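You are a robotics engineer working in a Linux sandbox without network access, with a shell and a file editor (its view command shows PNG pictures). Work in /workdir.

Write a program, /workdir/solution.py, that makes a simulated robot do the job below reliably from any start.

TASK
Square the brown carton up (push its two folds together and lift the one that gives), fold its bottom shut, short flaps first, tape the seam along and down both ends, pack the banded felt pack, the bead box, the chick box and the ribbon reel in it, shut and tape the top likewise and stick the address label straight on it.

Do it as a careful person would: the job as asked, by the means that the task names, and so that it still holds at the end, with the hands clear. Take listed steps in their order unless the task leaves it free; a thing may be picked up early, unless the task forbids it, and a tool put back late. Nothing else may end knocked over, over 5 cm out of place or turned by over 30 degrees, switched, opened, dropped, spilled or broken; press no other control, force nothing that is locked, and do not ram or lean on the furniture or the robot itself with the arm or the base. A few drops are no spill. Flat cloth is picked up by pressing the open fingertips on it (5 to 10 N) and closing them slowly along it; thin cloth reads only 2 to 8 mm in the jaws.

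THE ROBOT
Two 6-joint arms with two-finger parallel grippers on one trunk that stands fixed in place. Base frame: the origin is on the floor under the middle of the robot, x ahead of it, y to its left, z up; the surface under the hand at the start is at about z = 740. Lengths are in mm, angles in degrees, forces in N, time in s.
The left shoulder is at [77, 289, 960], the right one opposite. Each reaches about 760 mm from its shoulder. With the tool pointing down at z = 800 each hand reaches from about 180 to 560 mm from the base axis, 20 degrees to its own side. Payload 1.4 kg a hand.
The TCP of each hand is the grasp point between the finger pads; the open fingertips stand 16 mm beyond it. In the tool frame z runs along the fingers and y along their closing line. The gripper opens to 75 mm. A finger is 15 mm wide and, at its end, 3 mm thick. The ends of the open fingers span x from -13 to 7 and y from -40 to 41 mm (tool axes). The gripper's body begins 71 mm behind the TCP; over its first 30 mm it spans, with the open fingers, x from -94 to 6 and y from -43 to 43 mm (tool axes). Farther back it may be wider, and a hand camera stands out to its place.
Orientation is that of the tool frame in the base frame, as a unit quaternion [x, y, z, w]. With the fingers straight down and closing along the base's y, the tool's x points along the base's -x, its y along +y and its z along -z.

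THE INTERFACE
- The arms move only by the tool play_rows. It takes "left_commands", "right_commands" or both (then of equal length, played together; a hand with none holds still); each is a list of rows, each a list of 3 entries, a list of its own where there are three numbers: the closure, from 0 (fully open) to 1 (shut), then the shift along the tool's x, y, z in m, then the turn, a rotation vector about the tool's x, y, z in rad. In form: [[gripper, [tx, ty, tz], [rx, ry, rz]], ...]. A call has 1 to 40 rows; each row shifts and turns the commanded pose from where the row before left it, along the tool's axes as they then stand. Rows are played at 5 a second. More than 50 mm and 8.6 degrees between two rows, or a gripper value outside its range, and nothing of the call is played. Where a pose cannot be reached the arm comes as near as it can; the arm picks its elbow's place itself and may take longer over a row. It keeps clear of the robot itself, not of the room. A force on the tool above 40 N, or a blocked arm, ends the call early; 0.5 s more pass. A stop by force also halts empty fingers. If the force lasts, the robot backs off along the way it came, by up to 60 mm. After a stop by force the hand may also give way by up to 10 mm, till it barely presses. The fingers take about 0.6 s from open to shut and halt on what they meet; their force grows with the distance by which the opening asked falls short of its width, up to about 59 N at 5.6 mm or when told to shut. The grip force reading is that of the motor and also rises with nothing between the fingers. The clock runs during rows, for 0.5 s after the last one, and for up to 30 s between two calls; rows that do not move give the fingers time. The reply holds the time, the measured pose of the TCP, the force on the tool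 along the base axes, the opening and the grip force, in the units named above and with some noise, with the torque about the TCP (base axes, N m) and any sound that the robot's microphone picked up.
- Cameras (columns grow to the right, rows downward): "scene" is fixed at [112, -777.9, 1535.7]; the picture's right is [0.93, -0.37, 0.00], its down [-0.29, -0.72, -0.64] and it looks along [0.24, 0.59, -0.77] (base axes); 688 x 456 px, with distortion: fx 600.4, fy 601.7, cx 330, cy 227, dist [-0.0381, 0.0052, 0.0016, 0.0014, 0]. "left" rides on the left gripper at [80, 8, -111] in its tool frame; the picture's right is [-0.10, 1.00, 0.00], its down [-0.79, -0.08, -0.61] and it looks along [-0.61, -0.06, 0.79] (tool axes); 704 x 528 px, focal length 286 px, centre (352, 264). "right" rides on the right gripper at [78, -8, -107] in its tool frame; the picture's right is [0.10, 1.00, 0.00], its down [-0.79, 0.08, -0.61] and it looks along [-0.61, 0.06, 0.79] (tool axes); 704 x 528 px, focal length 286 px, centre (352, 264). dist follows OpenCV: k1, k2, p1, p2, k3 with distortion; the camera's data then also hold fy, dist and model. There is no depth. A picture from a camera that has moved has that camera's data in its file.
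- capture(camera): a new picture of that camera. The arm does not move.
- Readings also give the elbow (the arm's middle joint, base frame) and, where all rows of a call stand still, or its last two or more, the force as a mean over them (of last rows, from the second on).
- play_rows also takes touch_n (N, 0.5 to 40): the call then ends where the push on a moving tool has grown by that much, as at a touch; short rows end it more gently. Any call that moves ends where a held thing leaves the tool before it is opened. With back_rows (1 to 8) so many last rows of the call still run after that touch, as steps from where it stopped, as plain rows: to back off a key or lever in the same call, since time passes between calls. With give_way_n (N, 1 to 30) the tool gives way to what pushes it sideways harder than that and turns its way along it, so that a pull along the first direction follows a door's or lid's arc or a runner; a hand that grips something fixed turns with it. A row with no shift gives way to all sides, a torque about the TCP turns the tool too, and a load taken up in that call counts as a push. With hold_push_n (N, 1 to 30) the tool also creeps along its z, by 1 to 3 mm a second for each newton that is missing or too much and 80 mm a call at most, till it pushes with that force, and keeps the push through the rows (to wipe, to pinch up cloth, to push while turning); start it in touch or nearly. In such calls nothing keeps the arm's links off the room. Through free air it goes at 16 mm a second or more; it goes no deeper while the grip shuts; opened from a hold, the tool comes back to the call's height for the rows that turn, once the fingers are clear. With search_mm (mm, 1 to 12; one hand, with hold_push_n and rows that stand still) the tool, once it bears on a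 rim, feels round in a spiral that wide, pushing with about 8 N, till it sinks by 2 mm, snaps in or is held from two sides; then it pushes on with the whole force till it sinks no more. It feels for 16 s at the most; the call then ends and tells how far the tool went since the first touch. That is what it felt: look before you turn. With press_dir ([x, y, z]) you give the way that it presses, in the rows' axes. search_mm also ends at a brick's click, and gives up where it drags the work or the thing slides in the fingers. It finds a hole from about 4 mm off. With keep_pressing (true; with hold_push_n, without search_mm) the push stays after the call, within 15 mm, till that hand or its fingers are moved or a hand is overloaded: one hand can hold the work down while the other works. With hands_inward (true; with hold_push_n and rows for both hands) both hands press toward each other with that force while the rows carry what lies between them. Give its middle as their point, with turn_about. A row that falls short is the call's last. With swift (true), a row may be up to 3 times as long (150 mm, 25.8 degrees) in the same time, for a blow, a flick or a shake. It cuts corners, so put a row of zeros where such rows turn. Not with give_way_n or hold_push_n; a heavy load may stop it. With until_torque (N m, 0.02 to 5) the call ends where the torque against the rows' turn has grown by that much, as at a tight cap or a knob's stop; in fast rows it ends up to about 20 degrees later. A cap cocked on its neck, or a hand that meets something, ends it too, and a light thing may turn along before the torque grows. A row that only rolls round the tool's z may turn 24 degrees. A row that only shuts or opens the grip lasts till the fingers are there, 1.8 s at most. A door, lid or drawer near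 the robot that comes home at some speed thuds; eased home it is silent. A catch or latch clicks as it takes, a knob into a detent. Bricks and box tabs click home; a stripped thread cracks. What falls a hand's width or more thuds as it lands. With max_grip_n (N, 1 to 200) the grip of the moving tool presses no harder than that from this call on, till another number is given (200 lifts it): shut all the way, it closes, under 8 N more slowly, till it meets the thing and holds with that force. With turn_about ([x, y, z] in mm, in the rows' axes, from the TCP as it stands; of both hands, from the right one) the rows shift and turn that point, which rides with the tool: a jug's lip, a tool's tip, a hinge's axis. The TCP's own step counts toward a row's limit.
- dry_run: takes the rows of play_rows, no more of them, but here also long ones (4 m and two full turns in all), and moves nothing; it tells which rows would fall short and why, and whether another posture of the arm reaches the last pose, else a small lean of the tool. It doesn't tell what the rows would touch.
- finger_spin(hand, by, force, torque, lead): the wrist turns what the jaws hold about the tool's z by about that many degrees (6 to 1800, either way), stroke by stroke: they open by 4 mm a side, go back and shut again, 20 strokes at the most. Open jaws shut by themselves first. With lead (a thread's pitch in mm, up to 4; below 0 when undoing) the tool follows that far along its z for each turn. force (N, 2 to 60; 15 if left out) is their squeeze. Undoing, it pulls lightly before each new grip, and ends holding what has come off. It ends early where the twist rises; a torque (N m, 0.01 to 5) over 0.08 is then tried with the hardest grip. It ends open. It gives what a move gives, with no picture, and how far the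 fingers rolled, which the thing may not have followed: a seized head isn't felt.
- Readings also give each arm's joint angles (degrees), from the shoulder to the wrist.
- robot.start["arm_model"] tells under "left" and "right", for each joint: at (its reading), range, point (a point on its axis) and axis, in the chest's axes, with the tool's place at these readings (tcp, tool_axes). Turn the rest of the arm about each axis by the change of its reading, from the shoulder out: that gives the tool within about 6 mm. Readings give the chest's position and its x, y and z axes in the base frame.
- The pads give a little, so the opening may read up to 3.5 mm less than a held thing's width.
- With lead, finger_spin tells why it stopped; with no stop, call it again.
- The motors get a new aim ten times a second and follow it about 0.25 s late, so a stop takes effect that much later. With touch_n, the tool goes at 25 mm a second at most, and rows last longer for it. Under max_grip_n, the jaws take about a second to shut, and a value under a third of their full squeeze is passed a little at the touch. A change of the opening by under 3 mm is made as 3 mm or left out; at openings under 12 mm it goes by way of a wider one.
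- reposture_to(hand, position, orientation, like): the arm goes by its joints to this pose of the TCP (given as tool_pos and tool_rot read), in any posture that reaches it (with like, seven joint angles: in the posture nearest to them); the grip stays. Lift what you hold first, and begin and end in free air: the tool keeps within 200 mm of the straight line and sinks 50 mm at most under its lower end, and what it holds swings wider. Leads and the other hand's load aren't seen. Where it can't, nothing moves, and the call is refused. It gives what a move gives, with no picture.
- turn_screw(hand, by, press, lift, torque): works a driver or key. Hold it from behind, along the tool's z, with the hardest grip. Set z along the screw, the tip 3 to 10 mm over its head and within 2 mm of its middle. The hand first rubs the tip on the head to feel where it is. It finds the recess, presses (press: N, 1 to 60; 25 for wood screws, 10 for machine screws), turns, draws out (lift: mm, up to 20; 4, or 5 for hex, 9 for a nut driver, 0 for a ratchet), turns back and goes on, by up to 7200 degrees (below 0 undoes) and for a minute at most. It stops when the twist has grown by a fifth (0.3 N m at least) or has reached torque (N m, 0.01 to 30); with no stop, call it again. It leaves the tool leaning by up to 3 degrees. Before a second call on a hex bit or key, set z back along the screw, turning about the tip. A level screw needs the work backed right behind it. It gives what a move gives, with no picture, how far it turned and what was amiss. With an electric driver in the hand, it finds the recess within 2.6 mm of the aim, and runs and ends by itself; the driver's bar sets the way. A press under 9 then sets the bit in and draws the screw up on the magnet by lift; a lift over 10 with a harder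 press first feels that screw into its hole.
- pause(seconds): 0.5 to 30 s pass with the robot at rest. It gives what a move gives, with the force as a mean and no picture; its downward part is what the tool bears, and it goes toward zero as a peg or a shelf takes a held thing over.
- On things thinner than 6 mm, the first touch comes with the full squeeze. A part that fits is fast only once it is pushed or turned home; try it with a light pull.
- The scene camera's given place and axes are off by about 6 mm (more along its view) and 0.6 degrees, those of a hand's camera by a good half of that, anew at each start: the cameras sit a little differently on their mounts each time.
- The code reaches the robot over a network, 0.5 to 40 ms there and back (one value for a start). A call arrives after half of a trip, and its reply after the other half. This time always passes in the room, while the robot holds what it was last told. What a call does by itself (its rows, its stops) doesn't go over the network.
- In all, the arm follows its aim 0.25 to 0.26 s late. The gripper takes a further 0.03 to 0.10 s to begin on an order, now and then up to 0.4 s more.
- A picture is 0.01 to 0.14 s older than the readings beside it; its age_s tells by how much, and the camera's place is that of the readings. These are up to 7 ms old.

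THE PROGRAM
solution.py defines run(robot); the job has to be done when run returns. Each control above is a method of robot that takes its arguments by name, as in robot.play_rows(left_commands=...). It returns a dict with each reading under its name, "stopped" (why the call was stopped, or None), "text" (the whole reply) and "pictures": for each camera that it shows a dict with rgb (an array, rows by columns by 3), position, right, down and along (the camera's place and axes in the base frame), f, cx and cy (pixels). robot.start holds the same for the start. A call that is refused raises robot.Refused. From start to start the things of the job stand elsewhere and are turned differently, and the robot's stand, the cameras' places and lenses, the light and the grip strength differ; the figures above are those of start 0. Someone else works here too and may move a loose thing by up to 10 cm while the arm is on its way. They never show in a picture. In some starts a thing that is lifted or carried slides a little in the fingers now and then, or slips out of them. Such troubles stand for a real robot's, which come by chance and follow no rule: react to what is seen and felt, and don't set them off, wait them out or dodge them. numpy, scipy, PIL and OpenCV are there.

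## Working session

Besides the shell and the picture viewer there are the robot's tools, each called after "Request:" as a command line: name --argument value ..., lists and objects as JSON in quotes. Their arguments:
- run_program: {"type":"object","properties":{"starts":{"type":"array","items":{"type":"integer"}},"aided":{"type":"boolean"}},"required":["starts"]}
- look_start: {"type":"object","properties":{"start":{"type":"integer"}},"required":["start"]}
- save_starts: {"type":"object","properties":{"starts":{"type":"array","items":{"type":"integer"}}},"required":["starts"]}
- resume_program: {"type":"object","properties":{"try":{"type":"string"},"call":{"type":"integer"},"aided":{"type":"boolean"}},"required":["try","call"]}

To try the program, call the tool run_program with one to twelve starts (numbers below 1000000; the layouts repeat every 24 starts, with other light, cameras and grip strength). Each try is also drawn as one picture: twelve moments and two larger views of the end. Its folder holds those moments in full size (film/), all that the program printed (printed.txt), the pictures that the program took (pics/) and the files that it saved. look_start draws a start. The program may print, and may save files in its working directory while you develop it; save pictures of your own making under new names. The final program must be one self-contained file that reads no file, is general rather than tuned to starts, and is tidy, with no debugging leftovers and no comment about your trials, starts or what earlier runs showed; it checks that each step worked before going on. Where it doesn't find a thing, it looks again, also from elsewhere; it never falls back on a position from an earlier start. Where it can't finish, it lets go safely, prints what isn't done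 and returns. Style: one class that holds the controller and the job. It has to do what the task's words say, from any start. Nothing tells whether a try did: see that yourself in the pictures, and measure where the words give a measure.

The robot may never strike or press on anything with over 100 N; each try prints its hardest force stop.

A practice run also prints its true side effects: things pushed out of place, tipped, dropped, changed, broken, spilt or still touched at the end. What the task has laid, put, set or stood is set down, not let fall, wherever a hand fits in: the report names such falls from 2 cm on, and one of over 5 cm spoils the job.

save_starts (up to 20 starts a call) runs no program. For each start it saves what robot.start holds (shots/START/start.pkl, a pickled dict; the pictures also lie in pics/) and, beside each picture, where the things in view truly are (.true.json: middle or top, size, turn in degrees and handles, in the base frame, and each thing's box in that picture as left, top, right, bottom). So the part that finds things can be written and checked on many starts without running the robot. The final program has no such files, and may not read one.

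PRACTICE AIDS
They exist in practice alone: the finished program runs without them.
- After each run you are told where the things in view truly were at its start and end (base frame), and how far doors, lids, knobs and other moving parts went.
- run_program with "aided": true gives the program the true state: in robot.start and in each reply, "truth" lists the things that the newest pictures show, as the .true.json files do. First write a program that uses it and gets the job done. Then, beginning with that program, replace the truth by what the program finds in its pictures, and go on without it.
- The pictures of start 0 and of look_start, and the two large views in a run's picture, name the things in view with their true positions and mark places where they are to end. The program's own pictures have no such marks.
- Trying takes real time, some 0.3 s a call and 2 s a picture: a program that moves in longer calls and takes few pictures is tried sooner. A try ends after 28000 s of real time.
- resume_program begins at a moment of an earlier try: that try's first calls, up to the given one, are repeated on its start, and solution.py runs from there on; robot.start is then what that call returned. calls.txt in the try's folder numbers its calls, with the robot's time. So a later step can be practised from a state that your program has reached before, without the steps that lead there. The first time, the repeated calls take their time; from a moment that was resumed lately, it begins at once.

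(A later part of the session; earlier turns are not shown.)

View /workdir/runs/094_start5/i.png

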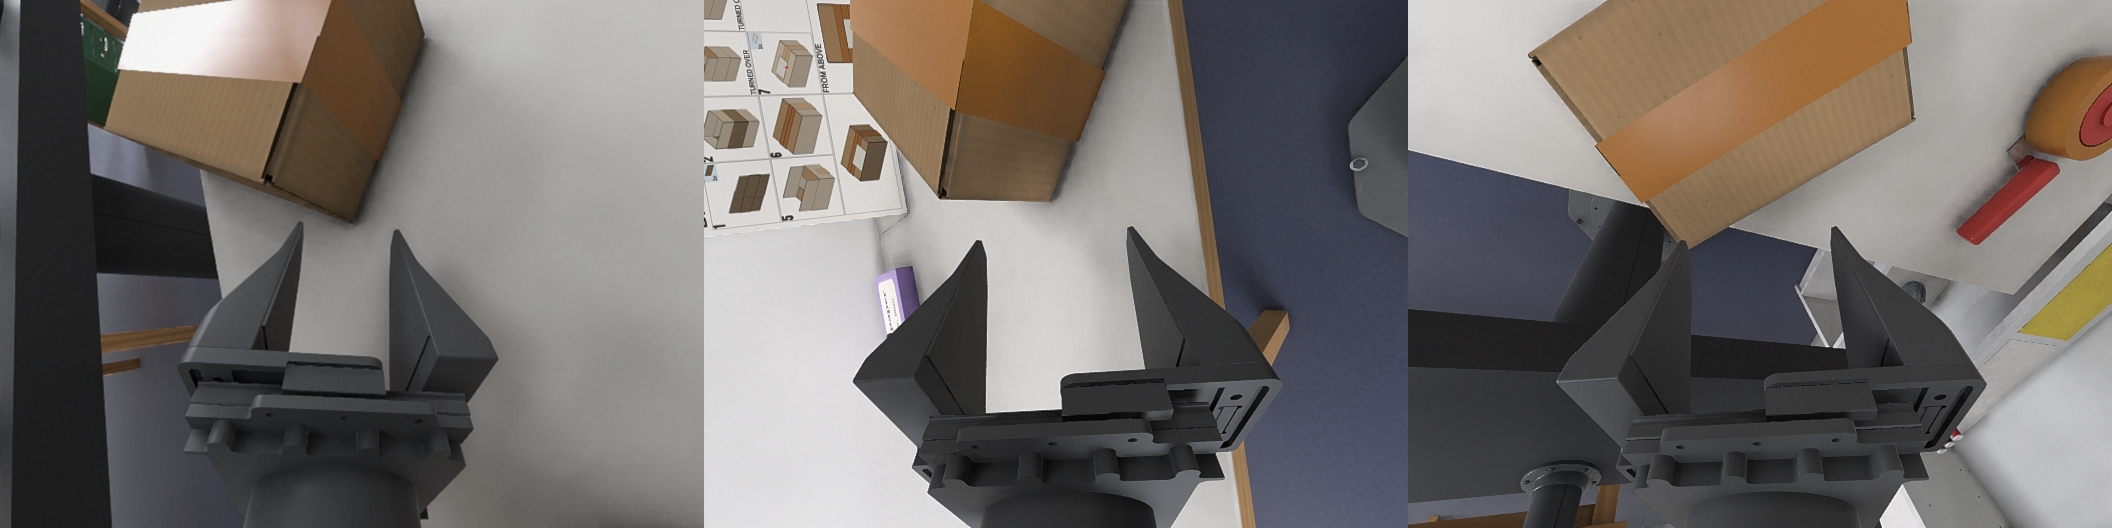

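View /workdir/runs/095_start5/leaf0.png

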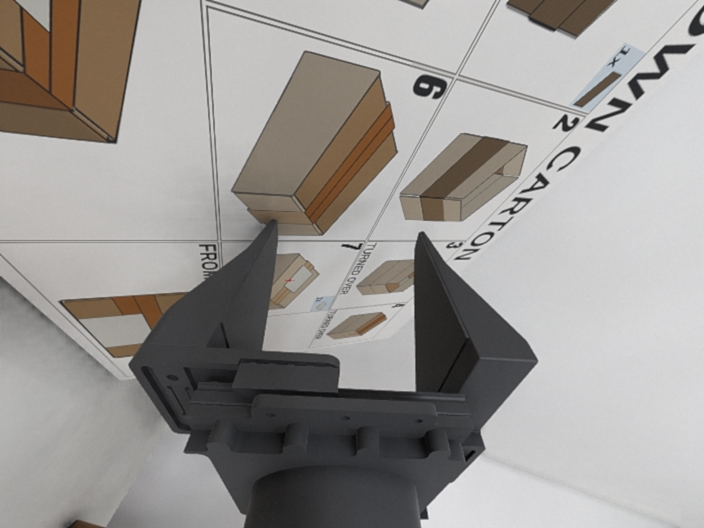

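```bash
cd /workdir && cat ed.py && python3 - <<'EOF'
from ed import *
sub('25','ROLL, GUN_MASS = vec(-102, 58, 0), vec(-120, 60, -10)','ROLL, GUN_MASS = vec(-102, 58, 0), vec(-120, 60, -10)\nGUN_GIVE = vec(1.1, 0, 0.3)')
cut('70','    def roll(self','    def roller_angles','''    def roll(self, lane, along, height, tilt, into=None, push=0.0, feel=True, mm=6.0):
        """One step of the roller in the plane of the seam: it pushes into a face and keeps its place otherwise.

        The lane holds the carton's pose, the force found so far, how far off its faces were felt and the tape's
        sounds. Tells by how much the roller missed its place.
        """
        centre, axes = lane["box"]
        point = self.gun_in_hand[0]
        place, force = vec(along, 0, height) + lane["shift"], lane["force"]
        if into is not None:
            place, force = place + GUN_GIVE * into * push, force + into * (push - force @ into)
        if not self.play({"right": [self.gun_aim(centre + axes @ place, axes @ rolling(tilt), axes @ force)]}, mm=mm):
            raise Trouble("the tape gun was stopped")
        lane["heard"] += re.findall("rip|snap", str(self.reading["heard"]))
        miss = place - axes.T @ (self.pose("right", point=point)[0] - centre)
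        if np.linalg.norm(miss / vec(30, 22, 45)) > 1:
            raise Trouble("the tape gun ran off the seam")
        motion = self.jacobian("right", self.angles("right"), point) @ axes
        lane["force"] = force + np.clip(0.8 * np.linalg.solve(1000 * motion.T @ (motion / STIFFNESS[:, None]), miss), -2, 2)
        if into is not None and feel:
            lane["shift"] = np.clip(lane["shift"] - into * (miss @ into), -12, 12)
        return miss

''')
cut('70','    def tape(self):',None,'''    def tape_up(self, lane):
        """Stick the tape on the right end wall, roll up it and set the roller on the seam."""
        centre, axes = lane["box"]
        self.travel({"right": self.gun_aim(centre + axes @ vec(-152, 0, -2), axes @ rolling(-3))})
        for along in (-145, -134):
            self.roll(lane, along, -3, -3)
        for push in (3, 4.5, 6, 7, 8):
            if push <= 6 or not lane["heard"]:
                self.roll(lane, -ON_WALL, -3, -3, X, push)
        for height, push in ((12, 5.5), (30, 5), (43, 4.5), (48, 2)):
            self.roll(lane, -ON_WALL, height, -3, X, push, feel=height < 40)
        if lane["heard"][-1:] != ["rip"]:
            raise Trouble("the tape didn't take on the end wall")
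        lane["heard"] = ["rip"]
        self.roll(lane, -ON_WALL - 1, 58, -3, X, 1, feel=False)
        for along, height in ((-118, ON_TOP + 1), (-107, ON_TOP + 1), (-103, ON_TOP)):
            self.roll(lane, along, height, -3)
        for along, push in ((-101, 1), (-97, 4), (-89, 7), (-78, 9)):
            self.roll(lane, along, ON_TOP, -3, -Z, push)

    def tape_down(self, lane):
        """Roll over the left edge and down the end wall; tells whether the tape came all this way in one piece."""
        for along, push in ((100, 7), (107, 4), (119, 1)):
            if self.roll(lane, along, ON_TOP, -52, -Z, push, feel=False)[2] > 6:
                break
        lane["force"][2] = 0
        self.roll(lane, ON_WALL + 2, 50, -52, -X, 0, feel=False)
        for height, push in ((44, 2), (41, 5), (27, 5.5), (14, 5.5)):
            self.roll(lane, ON_WALL, height, -52, -X, push, feel=height < 44)
        whole = "snap" not in lane["heard"]
        self.roll(lane, ON_WALL, -1, -52, -X, 5.5)
        return whole

    def cut_tape(self, lane):
        """Tip the blade into the tape till it snaps, and back off."""
        for push in (3.5, 1):
            for height, tilt in ((-1, -44), (-2, -37), (-3, -31), (-3, -25), (0, -18), (2, -12)):
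                if lane["heard"][-1] == "rip":
                    self.roll(lane, ON_WALL, height, tilt, -X, push, feel=False)
            self.roll(lane, ON_WALL + 5, 0, -40, -X, 0, feel=False)
            if lane["heard"][-1] == "snap":
                return self.roll(lane, ON_WALL + 40, 40, -40, mm=12)
        raise Trouble("the tape wasn't cut")

    def tape(self):
        """With the gun in hand, tape up the right end wall, along the seam and down the left end wall, and cut."""
        self.hold_flaps()
        lane = self.new_lane()
        self.tape_up(lane)
        self.lift_off("left", 60 * Z - 50 * self.box[1][:, 0])
        self.park("left")
        for along, tilt in ((-55, -12), (-25, -22), (5, -32), (35, -42), (65, -50), (90, -52)):
            self.roll(lane, along, ON_TOP, tilt, -Z, 8, mm=8)
        self.hold_top([self.roller_angles(lane, *step) for step in ((90, ON_TOP, -52), (ON_WALL, -3, -52), (ON_WALL, -3, -25))])
        whole = self.tape_down(lane)
        self.cut_tape(lane)
        self.lift_off("left", 50 * Z)
        self.park("left")
        if not whole:
            raise Trouble("the tape broke on the seam")
''')
sub('70','-98, HALF_HEIGHT + CARD / 2 + ROLLER, -5','-98, ON_TOP, -5')
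sub('25','ROLL, GUN_MASS =','ON_WALL, ON_TOP = OUTSIDE[0] + ROLLER, HALF_HEIGHT + CARD / 2 + ROLLER\nROLL, GUN_MASS =')
s=open('dev.py').read()
s=s.replace("        try: super().roll(lane,along,height,tilt,*a,**k)\n","        miss=0*Z\n        try: miss=super().roll(lane,along,height,tilt,*a,**k)\n")
s=s.replace("s.angles('right')))\n    def view","s.angles('right')))\n        if isinstance(s.robot,Mock): lane['heard'].append('snap' if along>120 and tilt>-40 else 'rip'); miss=0*Z\n        return miss\n    def view")
s=s.replace("r['heard']='rip snap'","r['heard']=None")
open('dev.py','w').write(s)
s=open('x3.py').read()
s=s.replace("        old(lane,along,height,tilt,*a,**k); c,B","        m=old(lane,along,height,tilt,*a,**k); c,B").replace("g.reading['heard'])\n    g.roll=roll","g.reading['heard']); return m\n    g.roll=roll")
open('x3.py','w').write(s)
EOF
cat > solution.py <<'EOF'
import sys; sys.path.insert(0,'/workdir')
from x3 import *
@guarded
def run(robot):
    g=Dev(robot,None,at=(93,455,5)); g.take_gun(); log_roll(g); g.tape(); g.lay_gun(); g.see_flaps((90,90,80,80)); g.return_gun(); g.say('done'); inspect(g)
EOF
./fk.sh 8
```

```text
def sub(f,*pairs):
    f='/workdir/src/'+[n for n in sorted(__import__('os').listdir('/workdir/src')) if n.startswith(str(f))][0] if isinstance(f,int) else f
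    s=open(f).read()
    for a,b in zip(pairs[::2],pairs[1::2]):
        assert a in s,(f,a); s=s.replace(a,b)
    open(f,'w').write(s)
def cut(f,a,b,new):
    f='/workdir/src/'+[n for n in sorted(__import__('os').listdir('/workdir/src')) if n.startswith(str(f))][0] if isinstance(f,int) else f
    s=open(f).read(); i=s.index(a); j=s.index(b,i+1) if b else len(s); open(f,'w').write(s[:i]+new+s[j:])
500 922.4  125  44 -52 at [107.0 4.1 62.9] F [-0.4 0.6 -2.0] sh [-12 0 0] rip snap
501 923.7  125  41 -52 at [80.2 23.3 66.1] F [0.0 0.0 0.0] sh [0 0 0] rip snap
502 924.8  125  27 -52 at [75.8 26.9 53.1] F [0.0 0.0 0.0] sh [0 0 0] rip snap
503 925.9  125  12 -52 at [75.6 27.2 37.9] F [0.0 0.0 0.0] sh [0 0 0] rip snap
504 927.0  125  -1 -52 at [75.4 27.4 24.6] F [0.0 0.0 0.0] sh [0 0 0] rip snap
505 929.1  130   0 -40 at [132.0 -13.9 18.5] F [0.1 0.4 -2.0] sh [0 0 0] rip snap
506 930.6  165  40 -40 at [167.0 -11.3 57.7] F [-0.0 0.3 -2.0] sh [0 0 0] rip snap
524 965.0 doneTraceback (most recent call last):
  File "<stdin>", line 2, in <module>
  File "/workdir/ed.py", line 3, in sub
    s=open(f).read()
      ~~~~^^^
FileNotFoundError: [Errno 2] No such file or directory: '25'
```

```bash
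cd /workdir && python3 - <<'EOF'
from ed import *
sub(25,'ROLL, GUN_MASS = vec(-102, 58, 0), vec(-120, 60, -10)','ON_WALL, ON_TOP = OUTSIDE[0] + ROLLER, HALF_HEIGHT + CARD / 2 + ROLLER\nROLL, GUN_MASS, GUN_GIVE = vec(-102, 58, 0), vec(-120, 60, -10), vec(1.1, 0, 0.3)')
cut(70,'    def roll(self','    def roller_angles','''    def roll(self, lane, along, height, tilt, into=None, push=0.0, feel=True, mm=6.0):
        """One step of the roller in the plane of the seam: it pushes into a face and keeps its place otherwise.

        The lane holds the carton's pose, the force found so far, how far off its faces were felt and the tape's
        sounds. Tells by how much the roller missed its place.
        """
        centre, axes = lane["box"]
        point = self.gun_in_hand[0]
        place, force = vec(along, 0, height) + lane["shift"], lane["force"]
        if into is not None:
            place, force = place + GUN_GIVE * into * push, force + into * (push - force @ into)
        if not self.play({"right": [self.gun_aim(centre + axes @ place, axes @ rolling(tilt), axes @ force)]}, mm=mm):
            raise Trouble("the tape gun was stopped")
        lane["heard"] += re.findall("rip|snap", str(self.reading["heard"]))
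        miss = place - axes.T @ (self.pose("right", point=point)[0] - centre)
        if np.linalg.norm(miss / vec(30, 22, 45)) > 1:
            raise Trouble("the tape gun ran off the seam")
        motion = self.jacobian("right", self.angles("right"), point) @ axes
        lane["force"] = force + np.clip(0.8 * np.linalg.solve(1000 * motion.T @ (motion / STIFFNESS[:, None]), miss), -2, 2)
        if into is not None and feel:
            lane["shift"] = np.clip(lane["shift"] - into * (miss @ into), -12, 12)
        return miss

''')
cut(70,'    def tape(self):',None,'''    def tape_up(self, lane):
        """Stick the tape on the right end wall, roll up it and set the roller on the seam."""
        centre, axes = lane["box"]
        self.travel({"right": self.gun_aim(centre + axes @ vec(-152, 0, -2), axes @ rolling(-3))})
        for along in (-145, -134):
            self.roll(lane, along, -3, -3)
        for push in (3, 4.5, 6, 7, 8):
            if push <= 6 or not lane["heard"]:
                self.roll(lane, -ON_WALL, -3, -3, X, push)
        for height, push in ((12, 5.5), (30, 5), (43, 4.5), (48, 2)):
            self.roll(lane, -ON_WALL, height, -3, X, push, feel=height < 40)
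        if lane["heard"][-1:] != ["rip"]:
            raise Trouble("the tape didn't take on the end wall")
        lane["heard"] = ["rip"]
        self.roll(lane, -ON_WALL - 1, 58, -3, X, 1, feel=False)
        for along, height in ((-118, ON_TOP + 1), (-107, ON_TOP + 1), (-103, ON_TOP)):
            self.roll(lane, along, height, -3)
        for along, push in ((-101, 1), (-97, 4), (-89, 7), (-78, 9)):
            self.roll(lane, along, ON_TOP, -3, -Z, push)

    def tape_down(self, lane):
        """Roll over the left edge and down the end wall; tells whether the tape came all this way in one piece."""
        for along, push in ((100, 7), (107, 4), (119, 1)):
            if self.roll(lane, along, ON_TOP, -52, -Z, push, feel=False)[2] > 6:
                break
        lane["force"][2] = 0
        self.roll(lane, ON_WALL + 2, 50, -52, -X, 0, feel=False)
        for height, push in ((44, 2), (41, 5), (27, 5.5), (14, 5.5)):
            self.roll(lane, ON_WALL, height, -52, -X, push, feel=height < 44)
        whole = "snap" not in lane["heard"]
        self.roll(lane, ON_WALL, -1, -52, -X, 5.5)
        return whole

    def cut_tape(self, lane):
        """Tip the blade into the tape till it snaps, and back off."""
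        for push in (3.5, 1):
            for height, tilt in ((-1, -44), (-2, -37), (-3, -31), (-3, -25), (0, -18), (2, -12)):
                if lane["heard"][-1] == "rip":
                    self.roll(lane, ON_WALL, height, tilt, -X, push, feel=False)
            self.roll(lane, ON_WALL + 5, 0, -40, -X, 0, feel=False)
            if lane["heard"][-1] == "snap":
                return self.roll(lane, ON_WALL + 40, 40, -40, mm=12)
        raise Trouble("the tape wasn't cut")

    def tape(self):
        """With the gun in hand, tape up the right end wall, along the seam and down the left end wall, and cut."""
        self.hold_flaps()
        lane = self.new_lane()
        self.tape_up(lane)
        self.lift_off("left", 60 * Z - 50 * self.box[1][:, 0])
        self.park("left")
        for along, tilt in ((-55, -12), (-25, -22), (5, -32), (35, -42), (65, -50), (90, -52)):
            self.roll(lane, along, ON_TOP, tilt, -Z, 8, mm=8)
        self.hold_top([self.roller_angles(lane, *step) for step in ((90, ON_TOP, -52), (ON_WALL, -3, -52), (ON_WALL, -3, -25))])
        whole = self.tape_down(lane)
        self.cut_tape(lane)
        self.lift_off("left", 50 * Z)
        self.park("left")
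        if not whole:
            raise Trouble("the tape broke on the seam")
''')
sub(70,'-98, HALF_HEIGHT + CARD / 2 + ROLLER, -5','-98, ON_TOP, -5')
sub('dev.py',"        try: super().roll(lane,along,height,tilt,*a,**k)\n","        miss=0*Z\n        try: miss=super().roll(lane,along,height,tilt,*a,**k)\n",
 "s.angles('right')))\n    def view","s.angles('right')))\n        if isinstance(s.robot,Mock): lane['heard'].append('snap' if along>120 and tilt>-41 else 'rip'); miss=0*Z\n        return miss\n    def view",
 "r['heard']='rip snap'","r['heard']=None")
sub('x3.py',"        old(lane,along,height,tilt,*a,**k); c,B","        m=old(lane,along,height,tilt,*a,**k); c,B","g.reading['heard'])\n    g.roll=roll","g.reading['heard']); return m\n    g.roll=roll")
EOF
./fk.sh 3
```

```text
  !! 531  {'heard': None}
  !! 532  {'heard': None}
  !! 533  {'heard': None}
```

Request:
resume_program --try "093_start5" --call 455 --aided true

```text
start 5: the program ran to its end; ended at 1005 s after 81 calls; force stops 0; side effects: none; picture: runs/098_start5/film.png
truly, at the start (base frame, mm): brown carton middle [468.0, -168.0, 742.0], turned -33.0 degrees; banded felt pack middle [499.0, 71.0, 753.0], turned 109.0 degrees; brown carton inside top [445.0, -203.0, 818.0], turned -33.0 degrees; bead box middle [498.0, 181.0, 754.0], turned -4.0 degrees; chick box middle [647.0, -27.0, 757.0], turned 117.0 degrees; ribbon reel middle [402.0, 99.0, 752.0], turned 102.0 degrees; address label middle [651.0, 220.0, 815.0], turned -90.0 degrees; brown carton left bottom flap middle [394.0, -218.0, 748.0], turned to 0.0 degrees (shut 90.0, open 0.0); brown carton left wall middle [438.0, -149.0, 748.0], turned to 2.0 degrees (shut 90.0, open 0.0); brown carton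 front bottom flap middle [421.0, -241.0, 742.0], turned to 0.0 degrees (shut 90.0, open 0.0); brown carton left top flap middle [483.0, -79.0, 748.0], turned to 0.0 degrees (shut 90.0, open 0.0); brown carton front top flap middle [514.0, -95.0, 742.0], turned to 0.0 degrees (shut 90.0, open 0.0); brown carton back bottom flap middle [548.0, -321.0, 751.0], turned to 0.0 degrees (shut 90.0, open 0.0); brown carton back wall middle [594.0, -249.0, 751.0], turned to 178.0 degrees (shut 90.0, open 0.0); brown carton right bottom flap middle [579.0, -337.0, 744.0], turned to -0.0 degrees (shut 90.0, open 0.0); brown carton back top flap middle [641.0, -176.0, 751.0], turned to 0.0 degrees (shut 90.0, open 0.0)
truly, at the end (base frame, mm): brown carton middle [388.0, -149.0, 790.0], turned 137.0 degrees; address label middle [651.0, 220.0, 815.0], turned -90.0 degrees; brown carton front top flap middle [414.0, -122.0, 838.0], turned to 90.3 degrees (shut 90.0, open 0.0); brown carton right top flap middle [387.0, -44.0, 834.0], turned to 90.2 degrees (shut 90.0, open 0.0); brown carton back top flap middle [468.0, -66.0, 838.0], turned to 90.3 degrees (shut 90.0, open 0.0); brown carton left top flap middle [495.0, -144.0, 834.0], turned to 90.2 degrees (shut 90.0, open 0.0); brown carton right wall middle [360.0, -17.0, 790.0], turned to 90.4 degrees (shut 90.0, open 0.0); brown carton back wall middle [494.0, -38.0, 790.0], turned to 89.6 degrees (shut 90.0, open 0.0); brown carton front bottom flap middle [414.0, -122.0, 742.0], turned to 90.0 degrees (shut 90.0, open 0.0); brown carton left wall middle [522.0, -171.0, 790.0], turned to 90.4 degrees (shut 90.0, open 0.0); red tape gun middle [530.0, -505.0, 769.0], turned -18.0 degrees
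truly, parts that move: brown carton left bottom flap turns from 90 (shut) to 0 (open) degrees: 0 at the start, 0 to 89.7 on the way, 89.7 at the end; brown carton left wall turns from 90 (shut) to 0 (open) degrees: 2 at the start, 2 to 90.4 on the way, 90.4 at the end; brown carton front bottom flap turns from 90 (shut) to 0 (open) degrees: 0 at the start, 0 to 90 on the way, 90 at the end; brown carton left top flap turns from 90 (shut) to 0 (open) degrees: 0 at the start, 0 to 90.3 on the way, 90.2 at the end; brown carton front top flap turns from 90 (shut) to 0 (open) degrees: 0 at the start, 0 to 90.4 on the way, 90.3 at the end; brown carton back bottom flap turns from 90 (shut) to 0 (open) degrees: 0 at the start, 0 to 0 on the way, 0 at the end; brown carton back wall turns from 90 (shut) to 0 (open) degrees: 178 at the start, 89.6 to 178 on the way, 89.6 at the end; brown carton right bottom flap turns from 90 (shut) to 0 (open) degrees: -0 at the start, -0 to 89.7 on the way, 89.7 at the end
```

```bash
cd /workdir && sed -i "s/and v!='rip snap'}/and v}/" dev.py && grep -v '!!' runs/098_start5/log.txt | cut -c1-130 | tail -48
```

```text
458 851.8    fit gun 1 x1 0.98 [649 -487 36] d [0 -1 -0]
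465 861.6    fit carton 1 x1 0.97 [436 -86 -0 -1 90 90 44 47 90 90 90 90] d [-1 1 -0]
471 877.5 -145  -3  -3 at [-144.5 5.3 -11.5] F [0.3 0.6 1.7] sh [0 0 0] None
472 878.6 -134  -3  -3 at [-133.9 2.8 -5.6] F [0.4 0.3 1.8] sh [0 0 0] None
473 880.6 -125  -3  -3 at [-120.8 1.6 -4.4] F [3.0 0.2 1.8] sh [1 0 0] None
474 881.7 -125  -3  -3 at [-119.2 0.8 -4.5] F [4.6 0.3 2.2] sh [1 0 0] rip
475 882.8 -125  -3  -3 at [-118.3 0.8 -3.3] F [6.1 0.1 2.1] sh [1 0 0] None
476 884.1 -125  12  -3 at [-118.8 0.5 8.6] F [5.6 1.0 3.3] sh [1 0 0] snap, rip
477 885.8 -125  30  -3 at [-119.2 0.9 32.1] F [4.9 0.0 2.2] sh [1 0 0] rip
478 887.0 -125  43  -3 at [-119.9 0.7 40.7] F [4.6 0.4 2.8] sh [1 0 0] None
479 888.7 -125  48  -3 at [-119.2 -2.8 52.0] F [1.7 0.4 2.2] sh [1 0 0] None
480 889.8 -126  58  -3 at [-117.5 0.8 56.7] F [0.6 0.5 2.2] sh [1 0 0] None
481 890.7 -118  62  -3 at [-114.0 -1.7 66.1] F [0.3 0.2 1.5] sh [1 0 0] None
482 891.6 -107  62  -3 at [-104.9 0.2 62.9] F [0.3 0.1 1.4] sh [1 0 0] None
483 892.4 -103  61  -3 at [-103.0 -0.6 62.4] F [0.3 0.2 1.3] sh [1 0 0] None
484 893.8 -101  61  -3 at [-103.0 -0.4 60.8] F [0.5 0.5 -0.6] sh [1 0 -1] None
485 895.3  -97  61  -3 at [-100.3 -0.4 60.2] F [0.7 0.5 -3.9] sh [1 0 -0] rip
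486 896.8  -89  61  -3 at [-96.4 0.6 59.0] F [1.2 0.4 -6.8] sh [1 0 -1] None
487 898.4  -78  61  -3 at [-86.5 0.3 58.5] F [1.8 0.3 -8.8] sh [1 0 -1] rip
490 906.7  -55  61 -12 at [-52.2 -1.6 58.7] F [1.7 1.0 -7.5] sh [1 0 -1] rip
491 908.9  -25  61 -22 at [-24.2 -1.8 58.7] F [2.0 2.0 -7.1] sh [1 0 -1] rip, rip
492 911.0    5  61 -32 at [2.5 0.7 58.8] F [2.6 2.5 -7.5] sh [1 0 -1] rip
493 913.1   35  61 -42 at [30.9 1.1 58.5] F [4.0 3.9 -6.8] sh [1 0 -1] rip
494 915.0   65  61 -50 at [60.9 4.2 58.6] F [4.2 3.6 -8.1] sh [1 0 -1] rip
495 916.5   90  61 -52 at [87.9 5.0 58.2] F [3.6 2.4 -8.5] sh [1 0 -1] rip
498 925.5  100  61 -52 at [96.4 3.0 58.0] F [4.1 2.5 -6.7] sh [1 0 -1] None
499 926.9  107  61 -52 at [110.7 -2.4 59.4] F [4.0 2.7 -4.0] sh [1 0 -1] rip
500 928.0  119  61 -52 at [137.1 0.6 38.2] F [3.3 3.1 1.0] sh [1 0 -1] None
501 929.5  127  50 -52 at [125.3 10.3 33.9] F [0.4 2.8 2.0] sh [1 0 -1] None
502 930.6  125  44 -52 at [122.9 6.0 37.6] F [-2.5 1.6 2.4] sh [1 0 -1] rip
503 931.7  125  41 -52 at [114.9 6.0 38.9] F [-4.9 1.0 2.4] sh [-5 0 -1] None
504 932.9  125  27 -52 at [114.6 -0.9 30.3] F [-6.1 0.4 1.4] sh [-5 0 -1] rip
505 934.0  125  14 -52 at [115.6 -2.5 16.3] F [-5.6 0.4 0.8] sh [-4 0 -1] None
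506 935.3  125  -1 -52 at [115.9 -2.2 -2.3] F [-4.9 1.3 1.3] sh [-4 0 -1] rip, snap, rip
507 936.6  125  -1 -44 at [116.4 -0.6 -5.8] F [-2.0 3.3 3.3] sh [-4 0 -1] None
508 938.2  125  -2 -37 at [115.4 1.1 -5.0] F [-2.7 4.4 4.5] sh [-4 0 -1] snap
509 940.0  130   0 -40 at [117.0 10.2 -3.0] F [-0.1 3.0 3.8] sh [-4 0 -1] None
510 941.7  165  40 -40 at [138.5 12.4 36.5] F [1.9 4.4 5.5] sh [-4 0 -1] None
519 967.0    fit carton 2 x1 0.98 [440 -91 1 0 90 90 99 89 90 90 90 90] d [3 -5 1]
519 967.0 BOX [441 -94 790] az137  btf:90 fbf:90 ftf:90 ltf:90 rtf:90 rw:90
519 967.0    skew 0
522 972.8    fit gun 1 x1 0.96 [652 -487 36] d [3 -0 0]
529 983.4 done
```

View /workdir/runs/098_start5/i.png

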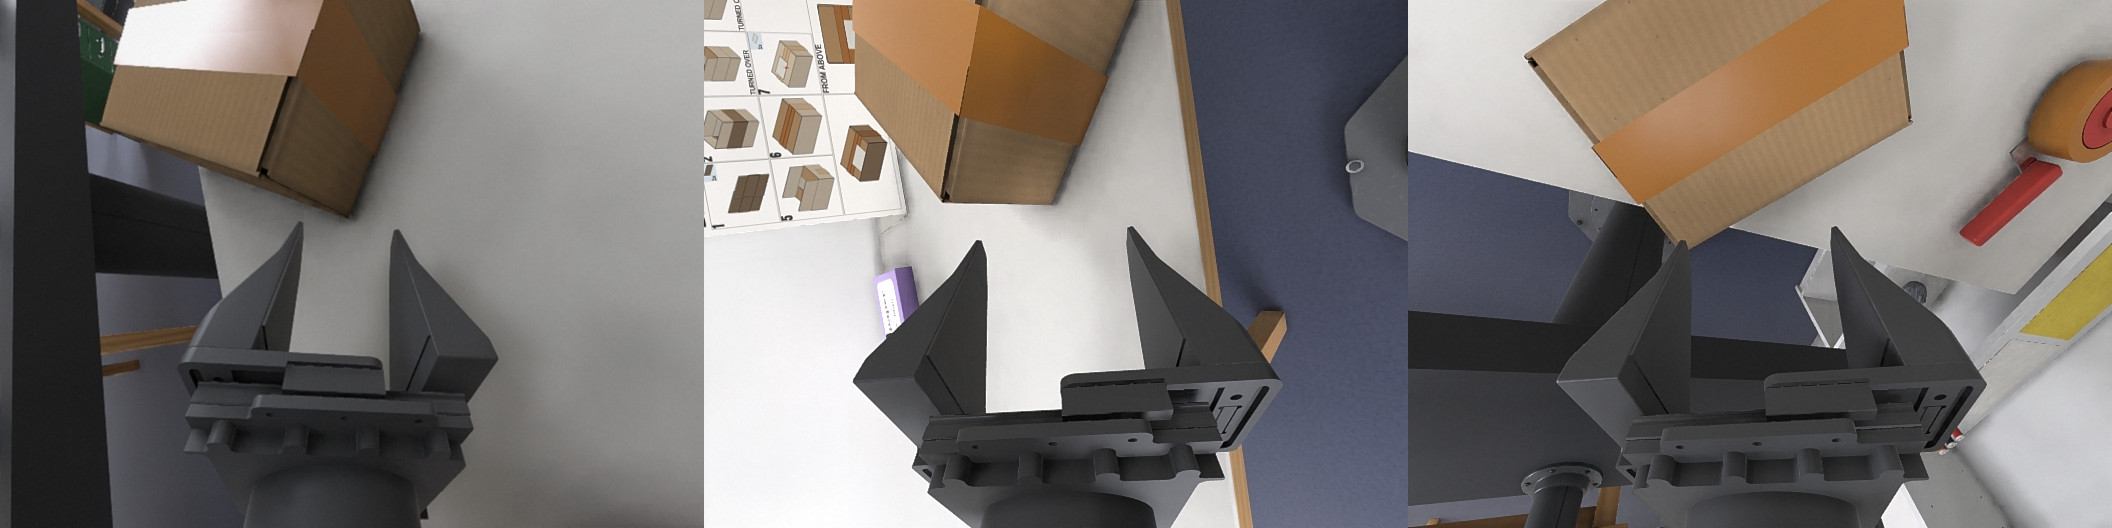

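```bash
cd /workdir && python3 - <<'EOF'
from ed import *
sub(70,'miss / vec(30, 22, 45)','miss / vec(50, 25, 60)',
'''        for along, push in ((100, 7), (107, 4), (119, 1)):
''','''        for along, push in ((98, 7), (104, 4), (117, 1)):
            lane["force"][0] *= 0.5 + push / 14
''')
EOF
cat > src/85_label.py <<'EOF'

    # ------------------------------------------------------------------ the label

    def label_knot(self, label, grips, pitch, back, height, blocks):
        """A knot at which the fingertips are at the near end of a level label; the jaws slope down toward it."""
        centre, axes = label
        tool = axes @ turn(X, -pitch) @ grips
        return dict(place=centre + axes @ vec(0, PINCH - LABEL[1], height) - back * tool[..., 2], axes=tool, blocks=blocks)
EOF
cat >> src/27_goods.py <<'EOF'


PINCH = 14.0


def label_grips(swivel, side):
    """Tool axes, in those of the label, for jaws that take it by its faces."""
    return turn(Z, swivel) @ frame(Y, times(side, X))
EOF
cat > solution.py <<'EOF'
import sys; sys.path.insert(0,'/workdir')
from x3 import *
def lab(g):
    t=g.T.get('address label'); g.say('label',t and {k:v for k,v in t.items() if k not in('name','box')},'address label' in g.fresh,'w',g.reading['left_grip_width'],f1(g.push('left',TIP)))
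@guarded
def run(robot):
    g=Dev(robot,None,at=(98,529,5)); loud(g); explain(g); g.park('right')
    sw,side=combinations((0,),(1,-1)); G=label_grips(sw,side)
    def label():
        o,a=on_table(g.places['feeder']); return o+a@LABEL_PLACE,a
    def planner():
        B=g.surroundings('feeder label'); K=[g.label_knot(label(),G,*s,B) for s in((20,70,10),(20,25,0),(20,0,0),(20,0,4),(20,40,15),(20,90,40))]
        return {'left':g.plan('left',K,TIP,30,PARKED,rigid=True)}
    W=g.approach('feeder',planner); g.follow(W,[1]); g.settle('left',W['left']['q'][2]); lab(g)
    c=label()[0]-50*X
    look(g,'right',c,230,'a',A(.1,1,-.35)); lab(g); g.snap('left','b')
    g.jaws('left',0); g.holding['left']=True; g.snap('right','c'); lab(g)
    g.follow(W,[3]); g.snap('right','d'); lab(g)
    g.follow(W,[4]); g.snap('right','e'); lab(g)
    g.follow(W,[5]); g.snap('right','f'); lab(g); g.snap('left','g')
EOF
./fk.sh 12; cat vw.py | head -20
```

```text
   left cost 2.8 margin 27 z [0.94 -0.00 -0.34] [0.94 -0.00 -0.34] x [0.00 1.00 0.00] [0.00 1.00 0.00] steps [0 0 0 0 0]
   left cost 2.8 margin 27 z [0.94 -0.00 -0.34] [0.94 -0.00 -0.34] x [0.00 1.00 0.00] [0.00 1.00 0.00] steps [0 0 0 0 0]
535 993.2 label {'centre': [651.0, 220.0, 815.0], 'size': [76.0, 114.0, 0.0], 'yaw': -90.0, 'tilt': 0, 'foot_top_z': [814.0, 816.0]} True w 30.0 [-0.0 -0.0 0.0]
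537 997.1 label {'centre': [651.0, 220.0, 815.0], 'size': [76.0, 114.0, 0.0], 'yaw': -90.0, 'tilt': 0, 'foot_top_z': [814.0, 816.0]} True w 30.0 [-0.0 -0.0 0.0]
540 998.0 label {'centre': [651.0, 220.0, 815.0], 'size': [76.0, 114.0, 0.0], 'yaw': -90.0, 'tilt': 0, 'foot_top_z': [814.0, 816.0]} True w 0.0 [-0.0 -0.0 0.0]
542 998.7 label {'centre': [651.0, 220.0, 815.0], 'size': [76.0, 114.0, 0.0], 'yaw': -90.0, 'tilt': 0, 'foot_top_z': [814.0, 816.0]} True w 0.0 [-0.0 -0.0 0.0]
544 1000.4 label {'centre': [651.0, 220.0, 815.0], 'size': [76.0, 114.0, 0.0], 'yaw': -90.0, 'tilt': 0, 'foot_top_z': [814.0, 816.0]} True w 0.0 [-0.0 -0.0 0.0]
546 1002.5 label {'centre': [651.0, 220.0, 815.0], 'size': [76.0, 114.0, 0.0], 'yaw': -90.0, 'tilt': 0, 'foot_top_z': [814.0, 816.0]} True w 0.0 [-0.0 -0.0 0.0]
"vw.py RUN START call call ... : sheet of views with the present models drawn"
import sys; sys.path.insert(0,'/workdir')
from per import *
d=glob.glob('/workdir/runs/%03d_start%s'%(int(sys.argv[1]),sys.argv[2]))[0]; I=[]
for c in sys.argv[3:]:
    c,*names=c.split(':'); c=int(c)
    D=pickle.load(open(d+'/v%03d.pkl'%c,'rb')); k=min(int(os.path.basename(f)[:-3]) for f in glob.glob(d+'/state/*.pk') if int(os.path.basename(f)[:-3])>=c+bool(names)*2 or f==max(glob.glob(d+'/state/*.pk'),key=lambda f:int(os.path.basename(f)[:-3])))
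    g=Dev(None,None,at=1); g.__dict__.update(pickle.load(open(d+'/state/%d.pk'%k,'rb'))); v=View(D['hand'],D['q'],D['pic'],g.white[D['hand']])
    M={n.replace('_',' '):g.model(n.replace('_',' ')) for n in names}; im=draw(g,v,M,{n:(m['guess'],) for n,m in M.items()}); cv2.putText(im,str(c),(5,25),0,.8,(0,255,255),2); I.append(im)
sheet(I,min(len(I),3),scale=1 if len(I)<3 else .75)
```

Request:
resume_program --try "098_start5" --call 529 --aided true

```text
start 5: the program ran to its end; ended at 1004 s after 19 calls; force stops 0; side effects: post label is still touched; picture: runs/099_start5/film.png
truly, at the start (base frame, mm): brown carton middle [468.0, -168.0, 742.0], turned -33.0 degrees; banded felt pack middle [499.0, 71.0, 753.0], turned 109.0 degrees; brown carton inside top [445.0, -203.0, 818.0], turned -33.0 degrees; bead box middle [498.0, 181.0, 754.0], turned -4.0 degrees; chick box middle [647.0, -27.0, 757.0], turned 117.0 degrees; ribbon reel middle [402.0, 99.0, 752.0], turned 102.0 degrees; address label middle [651.0, 220.0, 815.0], turned -90.0 degrees; brown carton left bottom flap middle [394.0, -218.0, 748.0], turned to 0.0 degrees (shut 90.0, open 0.0); brown carton left wall middle [438.0, -149.0, 748.0], turned to 2.0 degrees (shut 90.0, open 0.0); brown carton front bottom flap middle [421.0, -241.0, 742.0], turned to 0.0 degrees (shut 90.0, open 0.0); brown carton left top flap middle [483.0, -79.0, 748.0], turned to 0.0 degrees (shut 90.0, open 0.0); brown carton front top flap middle [514.0, -95.0, 742.0], turned to 0.0 degrees (shut 90.0, open 0.0); brown carton back bottom flap middle [548.0, -321.0, 751.0], turned to 0.0 degrees (shut 90.0, open 0.0); brown carton back wall middle [594.0, -249.0, 751.0], turned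 to 178.0 degrees (shut 90.0, open 0.0); brown carton right bottom flap middle [579.0, -337.0, 744.0], turned to -0.0 degrees (shut 90.0, open 0.0); brown carton back top flap middle [641.0, -176.0, 751.0], turned to 0.0 degrees (shut 90.0, open 0.0)
truly, at the end (base frame, mm): brown carton middle [388.0, -149.0, 790.0], turned 137.0 degrees; address label middle [561.0, 226.0, 861.0], turned -90.0 degrees; label feeder middle [677.0, 220.0, 777.0], turned -90.0 degrees; brown carton back wall middle [494.0, -38.0, 790.0], turned to 89.6 degrees (shut 90.0, open 0.0); brown carton back top flap middle [468.0, -66.0, 838.0], turned to 90.3 degrees (shut 90.0, open 0.0); brown carton left top flap middle [495.0, -144.0, 834.0], turned to 90.2 degrees (shut 90.0, open 0.0); brown carton right wall middle [360.0, -17.0, 790.0], turned to 90.4 degrees (shut 90.0, open 0.0); brown carton left wall middle [522.0, -171.0, 790.0], turned to 90.4 degrees (shut 90.0, open 0.0); brown carton front top flap middle [414.0, -122.0, 838.0], turned to 90.3 degrees (shut 90.0, open 0.0); tissue paper ream middle [878.0, 190.0, 755.0], turned -87.0 degrees; brown carton front bottom flap middle [414.0, -122.0, 742.0], turned to 90.0 degrees (shut 90.0, open 0.0); leaflet middle [864.0, -237.0, 873.0], turned -89.0 degrees
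truly, parts that move: brown carton left bottom flap turns from 90 (shut) to 0 (open) degrees: 0 at the start, 0 to 89.7 on the way, 89.7 at the end; brown carton left wall turns from 90 (shut) to 0 (open) degrees: 2 at the start, 2 to 90.4 on the way, 90.4 at the end; brown carton front bottom flap turns from 90 (shut) to 0 (open) degrees: 0 at the start, 0 to 90 on the way, 90 at the end; brown carton left top flap turns from 90 (shut) to 0 (open) degrees: 0 at the start, 0 to 90.3 on the way, 90.2 at the end; brown carton front top flap turns from 90 (shut) to 0 (open) degrees: 0 at the start, 0 to 90.4 on the way, 90.3 at the end; brown carton back bottom flap turns from 90 (shut) to 0 (open) degrees: 0 at the start, 0 to 0 on the way, 0 at the end; brown carton back wall turns from 90 (shut) to 0 (open) degrees: 178 at the start, 89.6 to 178 on the way, 89.6 at the end; brown carton right bottom flap turns from 90 (shut) to 0 (open) degrees: -0 at the start, -0 to -0 on the way, -0 at the end
```

```bash
cd /workdir && cat > sh.py <<'EOF'
"sh.py RUN name... : sheet of saved pictures; name[:x0,y0,x1,y1]"
import sys,glob,cv2,numpy as np
d=sorted(glob.glob('/workdir/runs/%03d_start%s'%(int(sys.argv[1].split('_')[0]),(sys.argv[1].split('_')+['*'])[1])))[0]; I=[]; box=None; N=[]
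for a in sys.argv[2:]:
    if ',' in a: box=[int(x) for x in a.split(',')]; continue
    im=cv2.imread(d+'/'+a+'.png')
    if box: im=im[box[1]:box[3],box[0]:box[2]]
    im=cv2.resize(im,(520,390),interpolation=cv2.INTER_CUBIC); cv2.putText(im,a[-12:],(5,22),0,.7,(0,255,255),2); I.append(im)
n=min(3,len(I)); I+=[0*I[0]]*(-len(I)%n)
cv2.imwrite('/workdir/v/s.png',np.vstack([np.hstack(I[i:i+n]) for i in range(0,len(I),n)]))
EOF
./lg.sh 099 14 | cut -c1-200; python3 sh.py 099 a c d e f g
```

```text
--- 099_start5
   left cost 2.8 margin 27 z [0.94 -0.00 -0.34] [0.94 -0.00 -0.34] x [0.00 1.00 0.00] [0.00 1.00 0.00] steps [0 0 0 0 0]
532 988.9    fit feeder 1 x1 0.89 [680 222 -90] d [-0 0 -0]
   left cost 2.8 margin 26 z [0.94 -0.01 -0.34] [0.94 -0.01 -0.34] x [0.01 1.00 0.00] [0.01 1.00 0.00] steps [0 0 0 0 0]
536 993.5 label {'centre': [651.0, 220.0, 815.0], 'size': [76.0, 114.0, 0.0], 'yaw': -90.0, 'tilt': 0, 'foot_top_z': [814.0, 816.0]} True w 30.0 [-0.2 -0.0 0.1]
538 997.6 label {'centre': [651.0, 220.0, 815.0], 'size': [76.0, 114.0, 0.0], 'yaw': -90.0, 'tilt': 0, 'foot_top_z': [814.0, 816.0]} True w 30.0 [-0.3 -0.1 0.1]
541 998.9 label {'centre': [652.0, 220.0, 821.0], 'size': [76.0, 114.0, 0.0], 'yaw': -90.0, 'tilt': 0, 'foot_top_z': [815.0, 827.0]} True w 0.1 [0.7 0.0 -0.9]
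543 999.6 label {'centre': [652.0, 220.0, 821.0], 'size': [76.0, 114.0, 0.0], 'yaw': -90.0, 'tilt': 0, 'foot_top_z': [815.0, 827.0]} True w 0.1 [-1.2 -0.4 -0.2]
545 1001.4 label {'centre': [612.0, 227.0, 830.0], 'size': [76.0, 114.0, 0.0], 'yaw': -90.0, 'tilt': 16, 'foot_top_z': [815.0, 845.0]} True w 0.1 [-3.5 -0.5 1.5]
547 1003.5 label {'centre': [561.0, 226.0, 861.0], 'size': [76.0, 114.0, 0.0], 'yaw': -90.0, 'tilt': 34, 'foot_top_z': [832.0, 890.0]} True w 0.1 [-4.9 -0.8 1.5]
```

View /workdir/v/s.png

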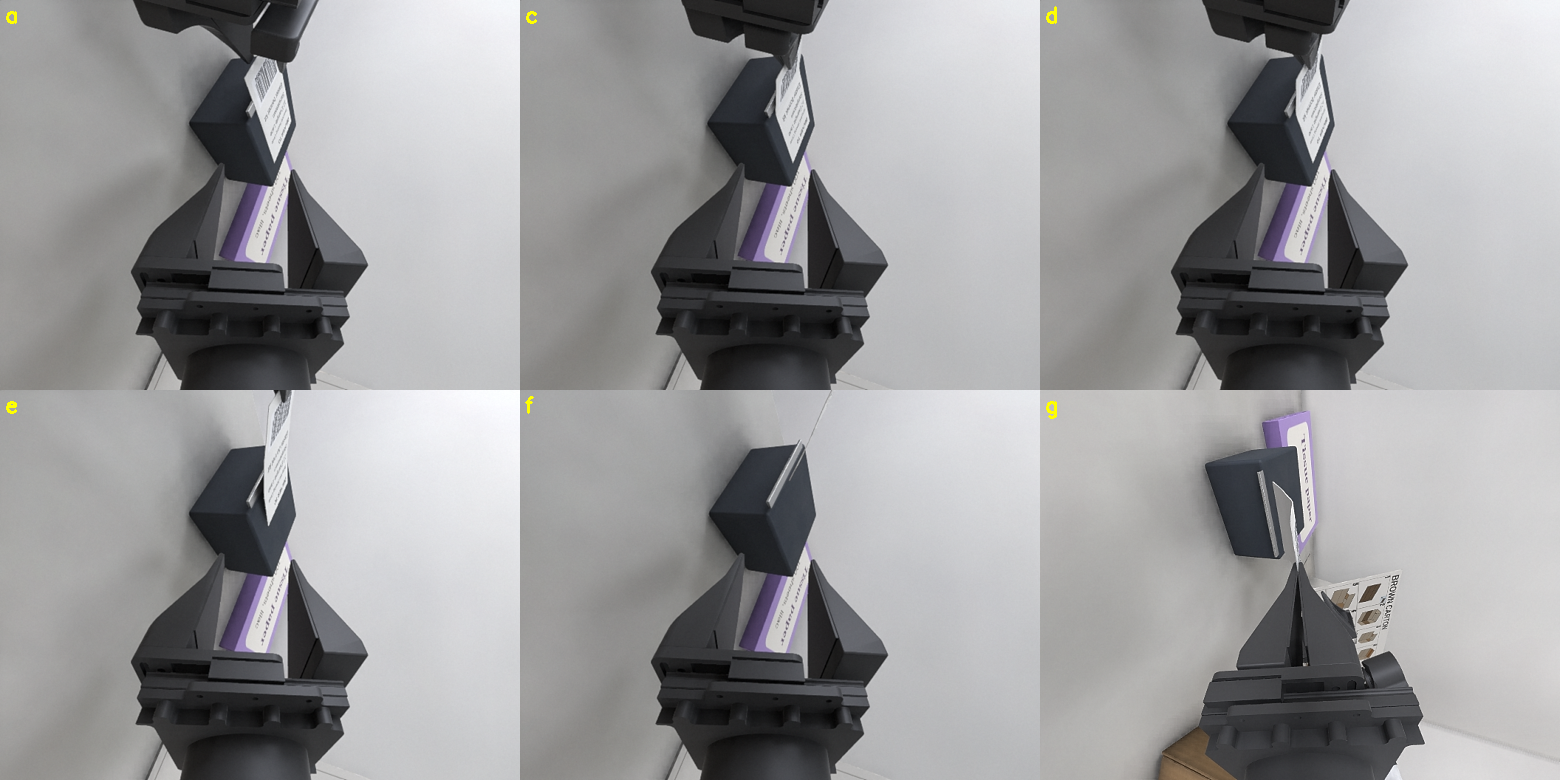

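```bash
cd /workdir && python3 - <<'EOF'
from x3 import *
for c in (536,541,543,545,547):
    g=Dev(None,None,at=(99,c,5)); p,R=g.pose('left',None,TIP); t=g.T['address label']
    print(c,f1(p),f2(R[:,2]),f2(R[:,1]),t['centre'],t['yaw'],t['tilt'],t['foot_top_z'],f1(g.aim['left']-g.angles('left')),f1(g.sag['left']))
print(g.T.keys()); print(g.T['label feeder'], g.places['feeder'])
import json
for k in range(24):
    T={t['name']:t for j in glob.glob('/workdir/shots/%d/pics/*.true.json'%k) for t in json.load(open(j))['things']}
    a,b=T.get('address label'),T.get('label feeder')
    print(k,a and (a['centre'],a['yaw']),b and a and f0(turn(Z,b['yaw']).T@(A(*a['centre'])-b['centre'])),end=' | ')
EOF
```

```text
536 [608.1 221.5 814.0] [0.94 -0.01 -0.34] [0.34 -0.00 0.94] [651.0, 220.0, 815.0] -90.0 0 [814.0, 816.0] [-0.2 0.5 -0.3 -0.2 -0.1 0.1] [0.0 0.9 -0.7 -0.3 0.1 0.0]
541 [609.4 221.4 818.7] [0.95 -0.00 -0.32] [0.32 -0.01 0.95] [652.0, 220.0, 821.0] -90.0 0 [815.0, 827.0] [-0.2 0.6 -0.3 0.7 -0.4 0.5] [-0.1 0.6 -0.3 -0.2 -0.1 0.1]
543 [609.3 221.7 819.2] [0.94 -0.00 -0.33] [0.33 -0.01 0.94] [652.0, 220.0, 821.0] -90.0 0 [815.0, 827.0] [-0.3 -0.3 0.2 1.0 -0.5 0.5] [-0.1 0.6 -0.3 -0.2 -0.1 0.1]
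545 [570.2 225.0 838.1] [0.94 -0.01 -0.35] [0.35 -0.01 0.94] [612.0, 227.0, 830.0] -90.0 16 [815.0, 845.0] [0.2 -0.2 -0.1 -0.2 0.3 0.7] [-0.1 0.6 -0.3 -0.2 -0.1 0.1]
547 [525.3 224.5 882.8] [0.94 -0.01 -0.34] [0.34 -0.01 0.94] [561.0, 226.0, 861.0] -90.0 34 [832.0, 890.0] [0.2 -0.5 0.1 0.4 0.2 0.6] [-0.1 0.6 -0.3 -0.2 -0.1 0.1]
dict_keys(['brown carton', 'banded felt pack', 'brown carton inside', 'bead box', 'chick box', 'ribbon reel', 'address label', 'brown carton left bottom flap', 'brown carton left wall', 'brown carton front bottom flap', 'brown carton left top flap', 'brown carton front top flap', 'brown carton back bottom flap', 'brown carton back wall', 'brown carton right bottom flap', 'brown carton back top flap', 'red tape gun', 'spare yellow felt', 'label feeder', 'envelope box', 'ball of yarn', 'brown carton right top flap', 'brown carton right wall', 'leaflet', 'tissue paper ream'])
{'name': 'label feeder', 'centre': [677.0, 220.0, 777.0], 'size': [120.0, 118.0, 75.0], 'yaw': -90.0, 'tilt': 0, 'foot_top_z': [740.0, 815.0]} [680.43265485 222.42638982 -90.39852266]
0 ([488.0, 105.0, 815.0], -90.0) None | 1 ([588.0, 155.0, 815.0], -90.0) None | 2 ([555.0, 149.0, 815.0], -106.0) [-1 -26 38] | 3 ([488.0, 55.0, 815.0], -90.0) [-0 -26 38] | 4 ([611.0, 87.0, 815.0], -117.0) None | 5 ([651.0, 220.0, 815.0], -90.0) None | 6 ([613.0, 117.0, 815.0], -108.0) None | 7 ([630.0, 37.0, 815.0], -92.0) None | 8 ([562.0, 138.0, 815.0], -115.0) None | 9 ([556.0, 169.0, 815.0], -101.0) None | 10 ([488.0, 5.0, 815.0], -90.0) [-0 -26 38] | 11 ([654.0, 144.0, 815.0], -93.0) None | 12 ([467.0, 25.0, 815.0], -89.0) [-0 -26 38] | 13 ([538.0, 155.0, 815.0], -90.0) None | 14 ([638.0, 5.0, 815.0], -90.0) [-0 -26 38] | 15 ([652.0, 41.0, 815.0], -103.0) None | 16 ([656.0, 50.0, 815.0], -117.0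) None | 17 ([590.0, 160.0, 815.0], -64.0) [1 -26 38] | 18 ([516.0, 98.0, 815.0], -104.0) [-1 -26 38] | 19 ([669.0, 175.0, 815.0], -98.0) None | 20 ([588.0, 55.0, 815.0], -90.0) None | 21 ([540.0, 106.0, 815.0], -83.0) None | 22 ([617.0, 71.0, 815.0], -91.0) None | 23 ([596.0, 69.0, 815.0], -65.0) [0 -25 38] | 
```

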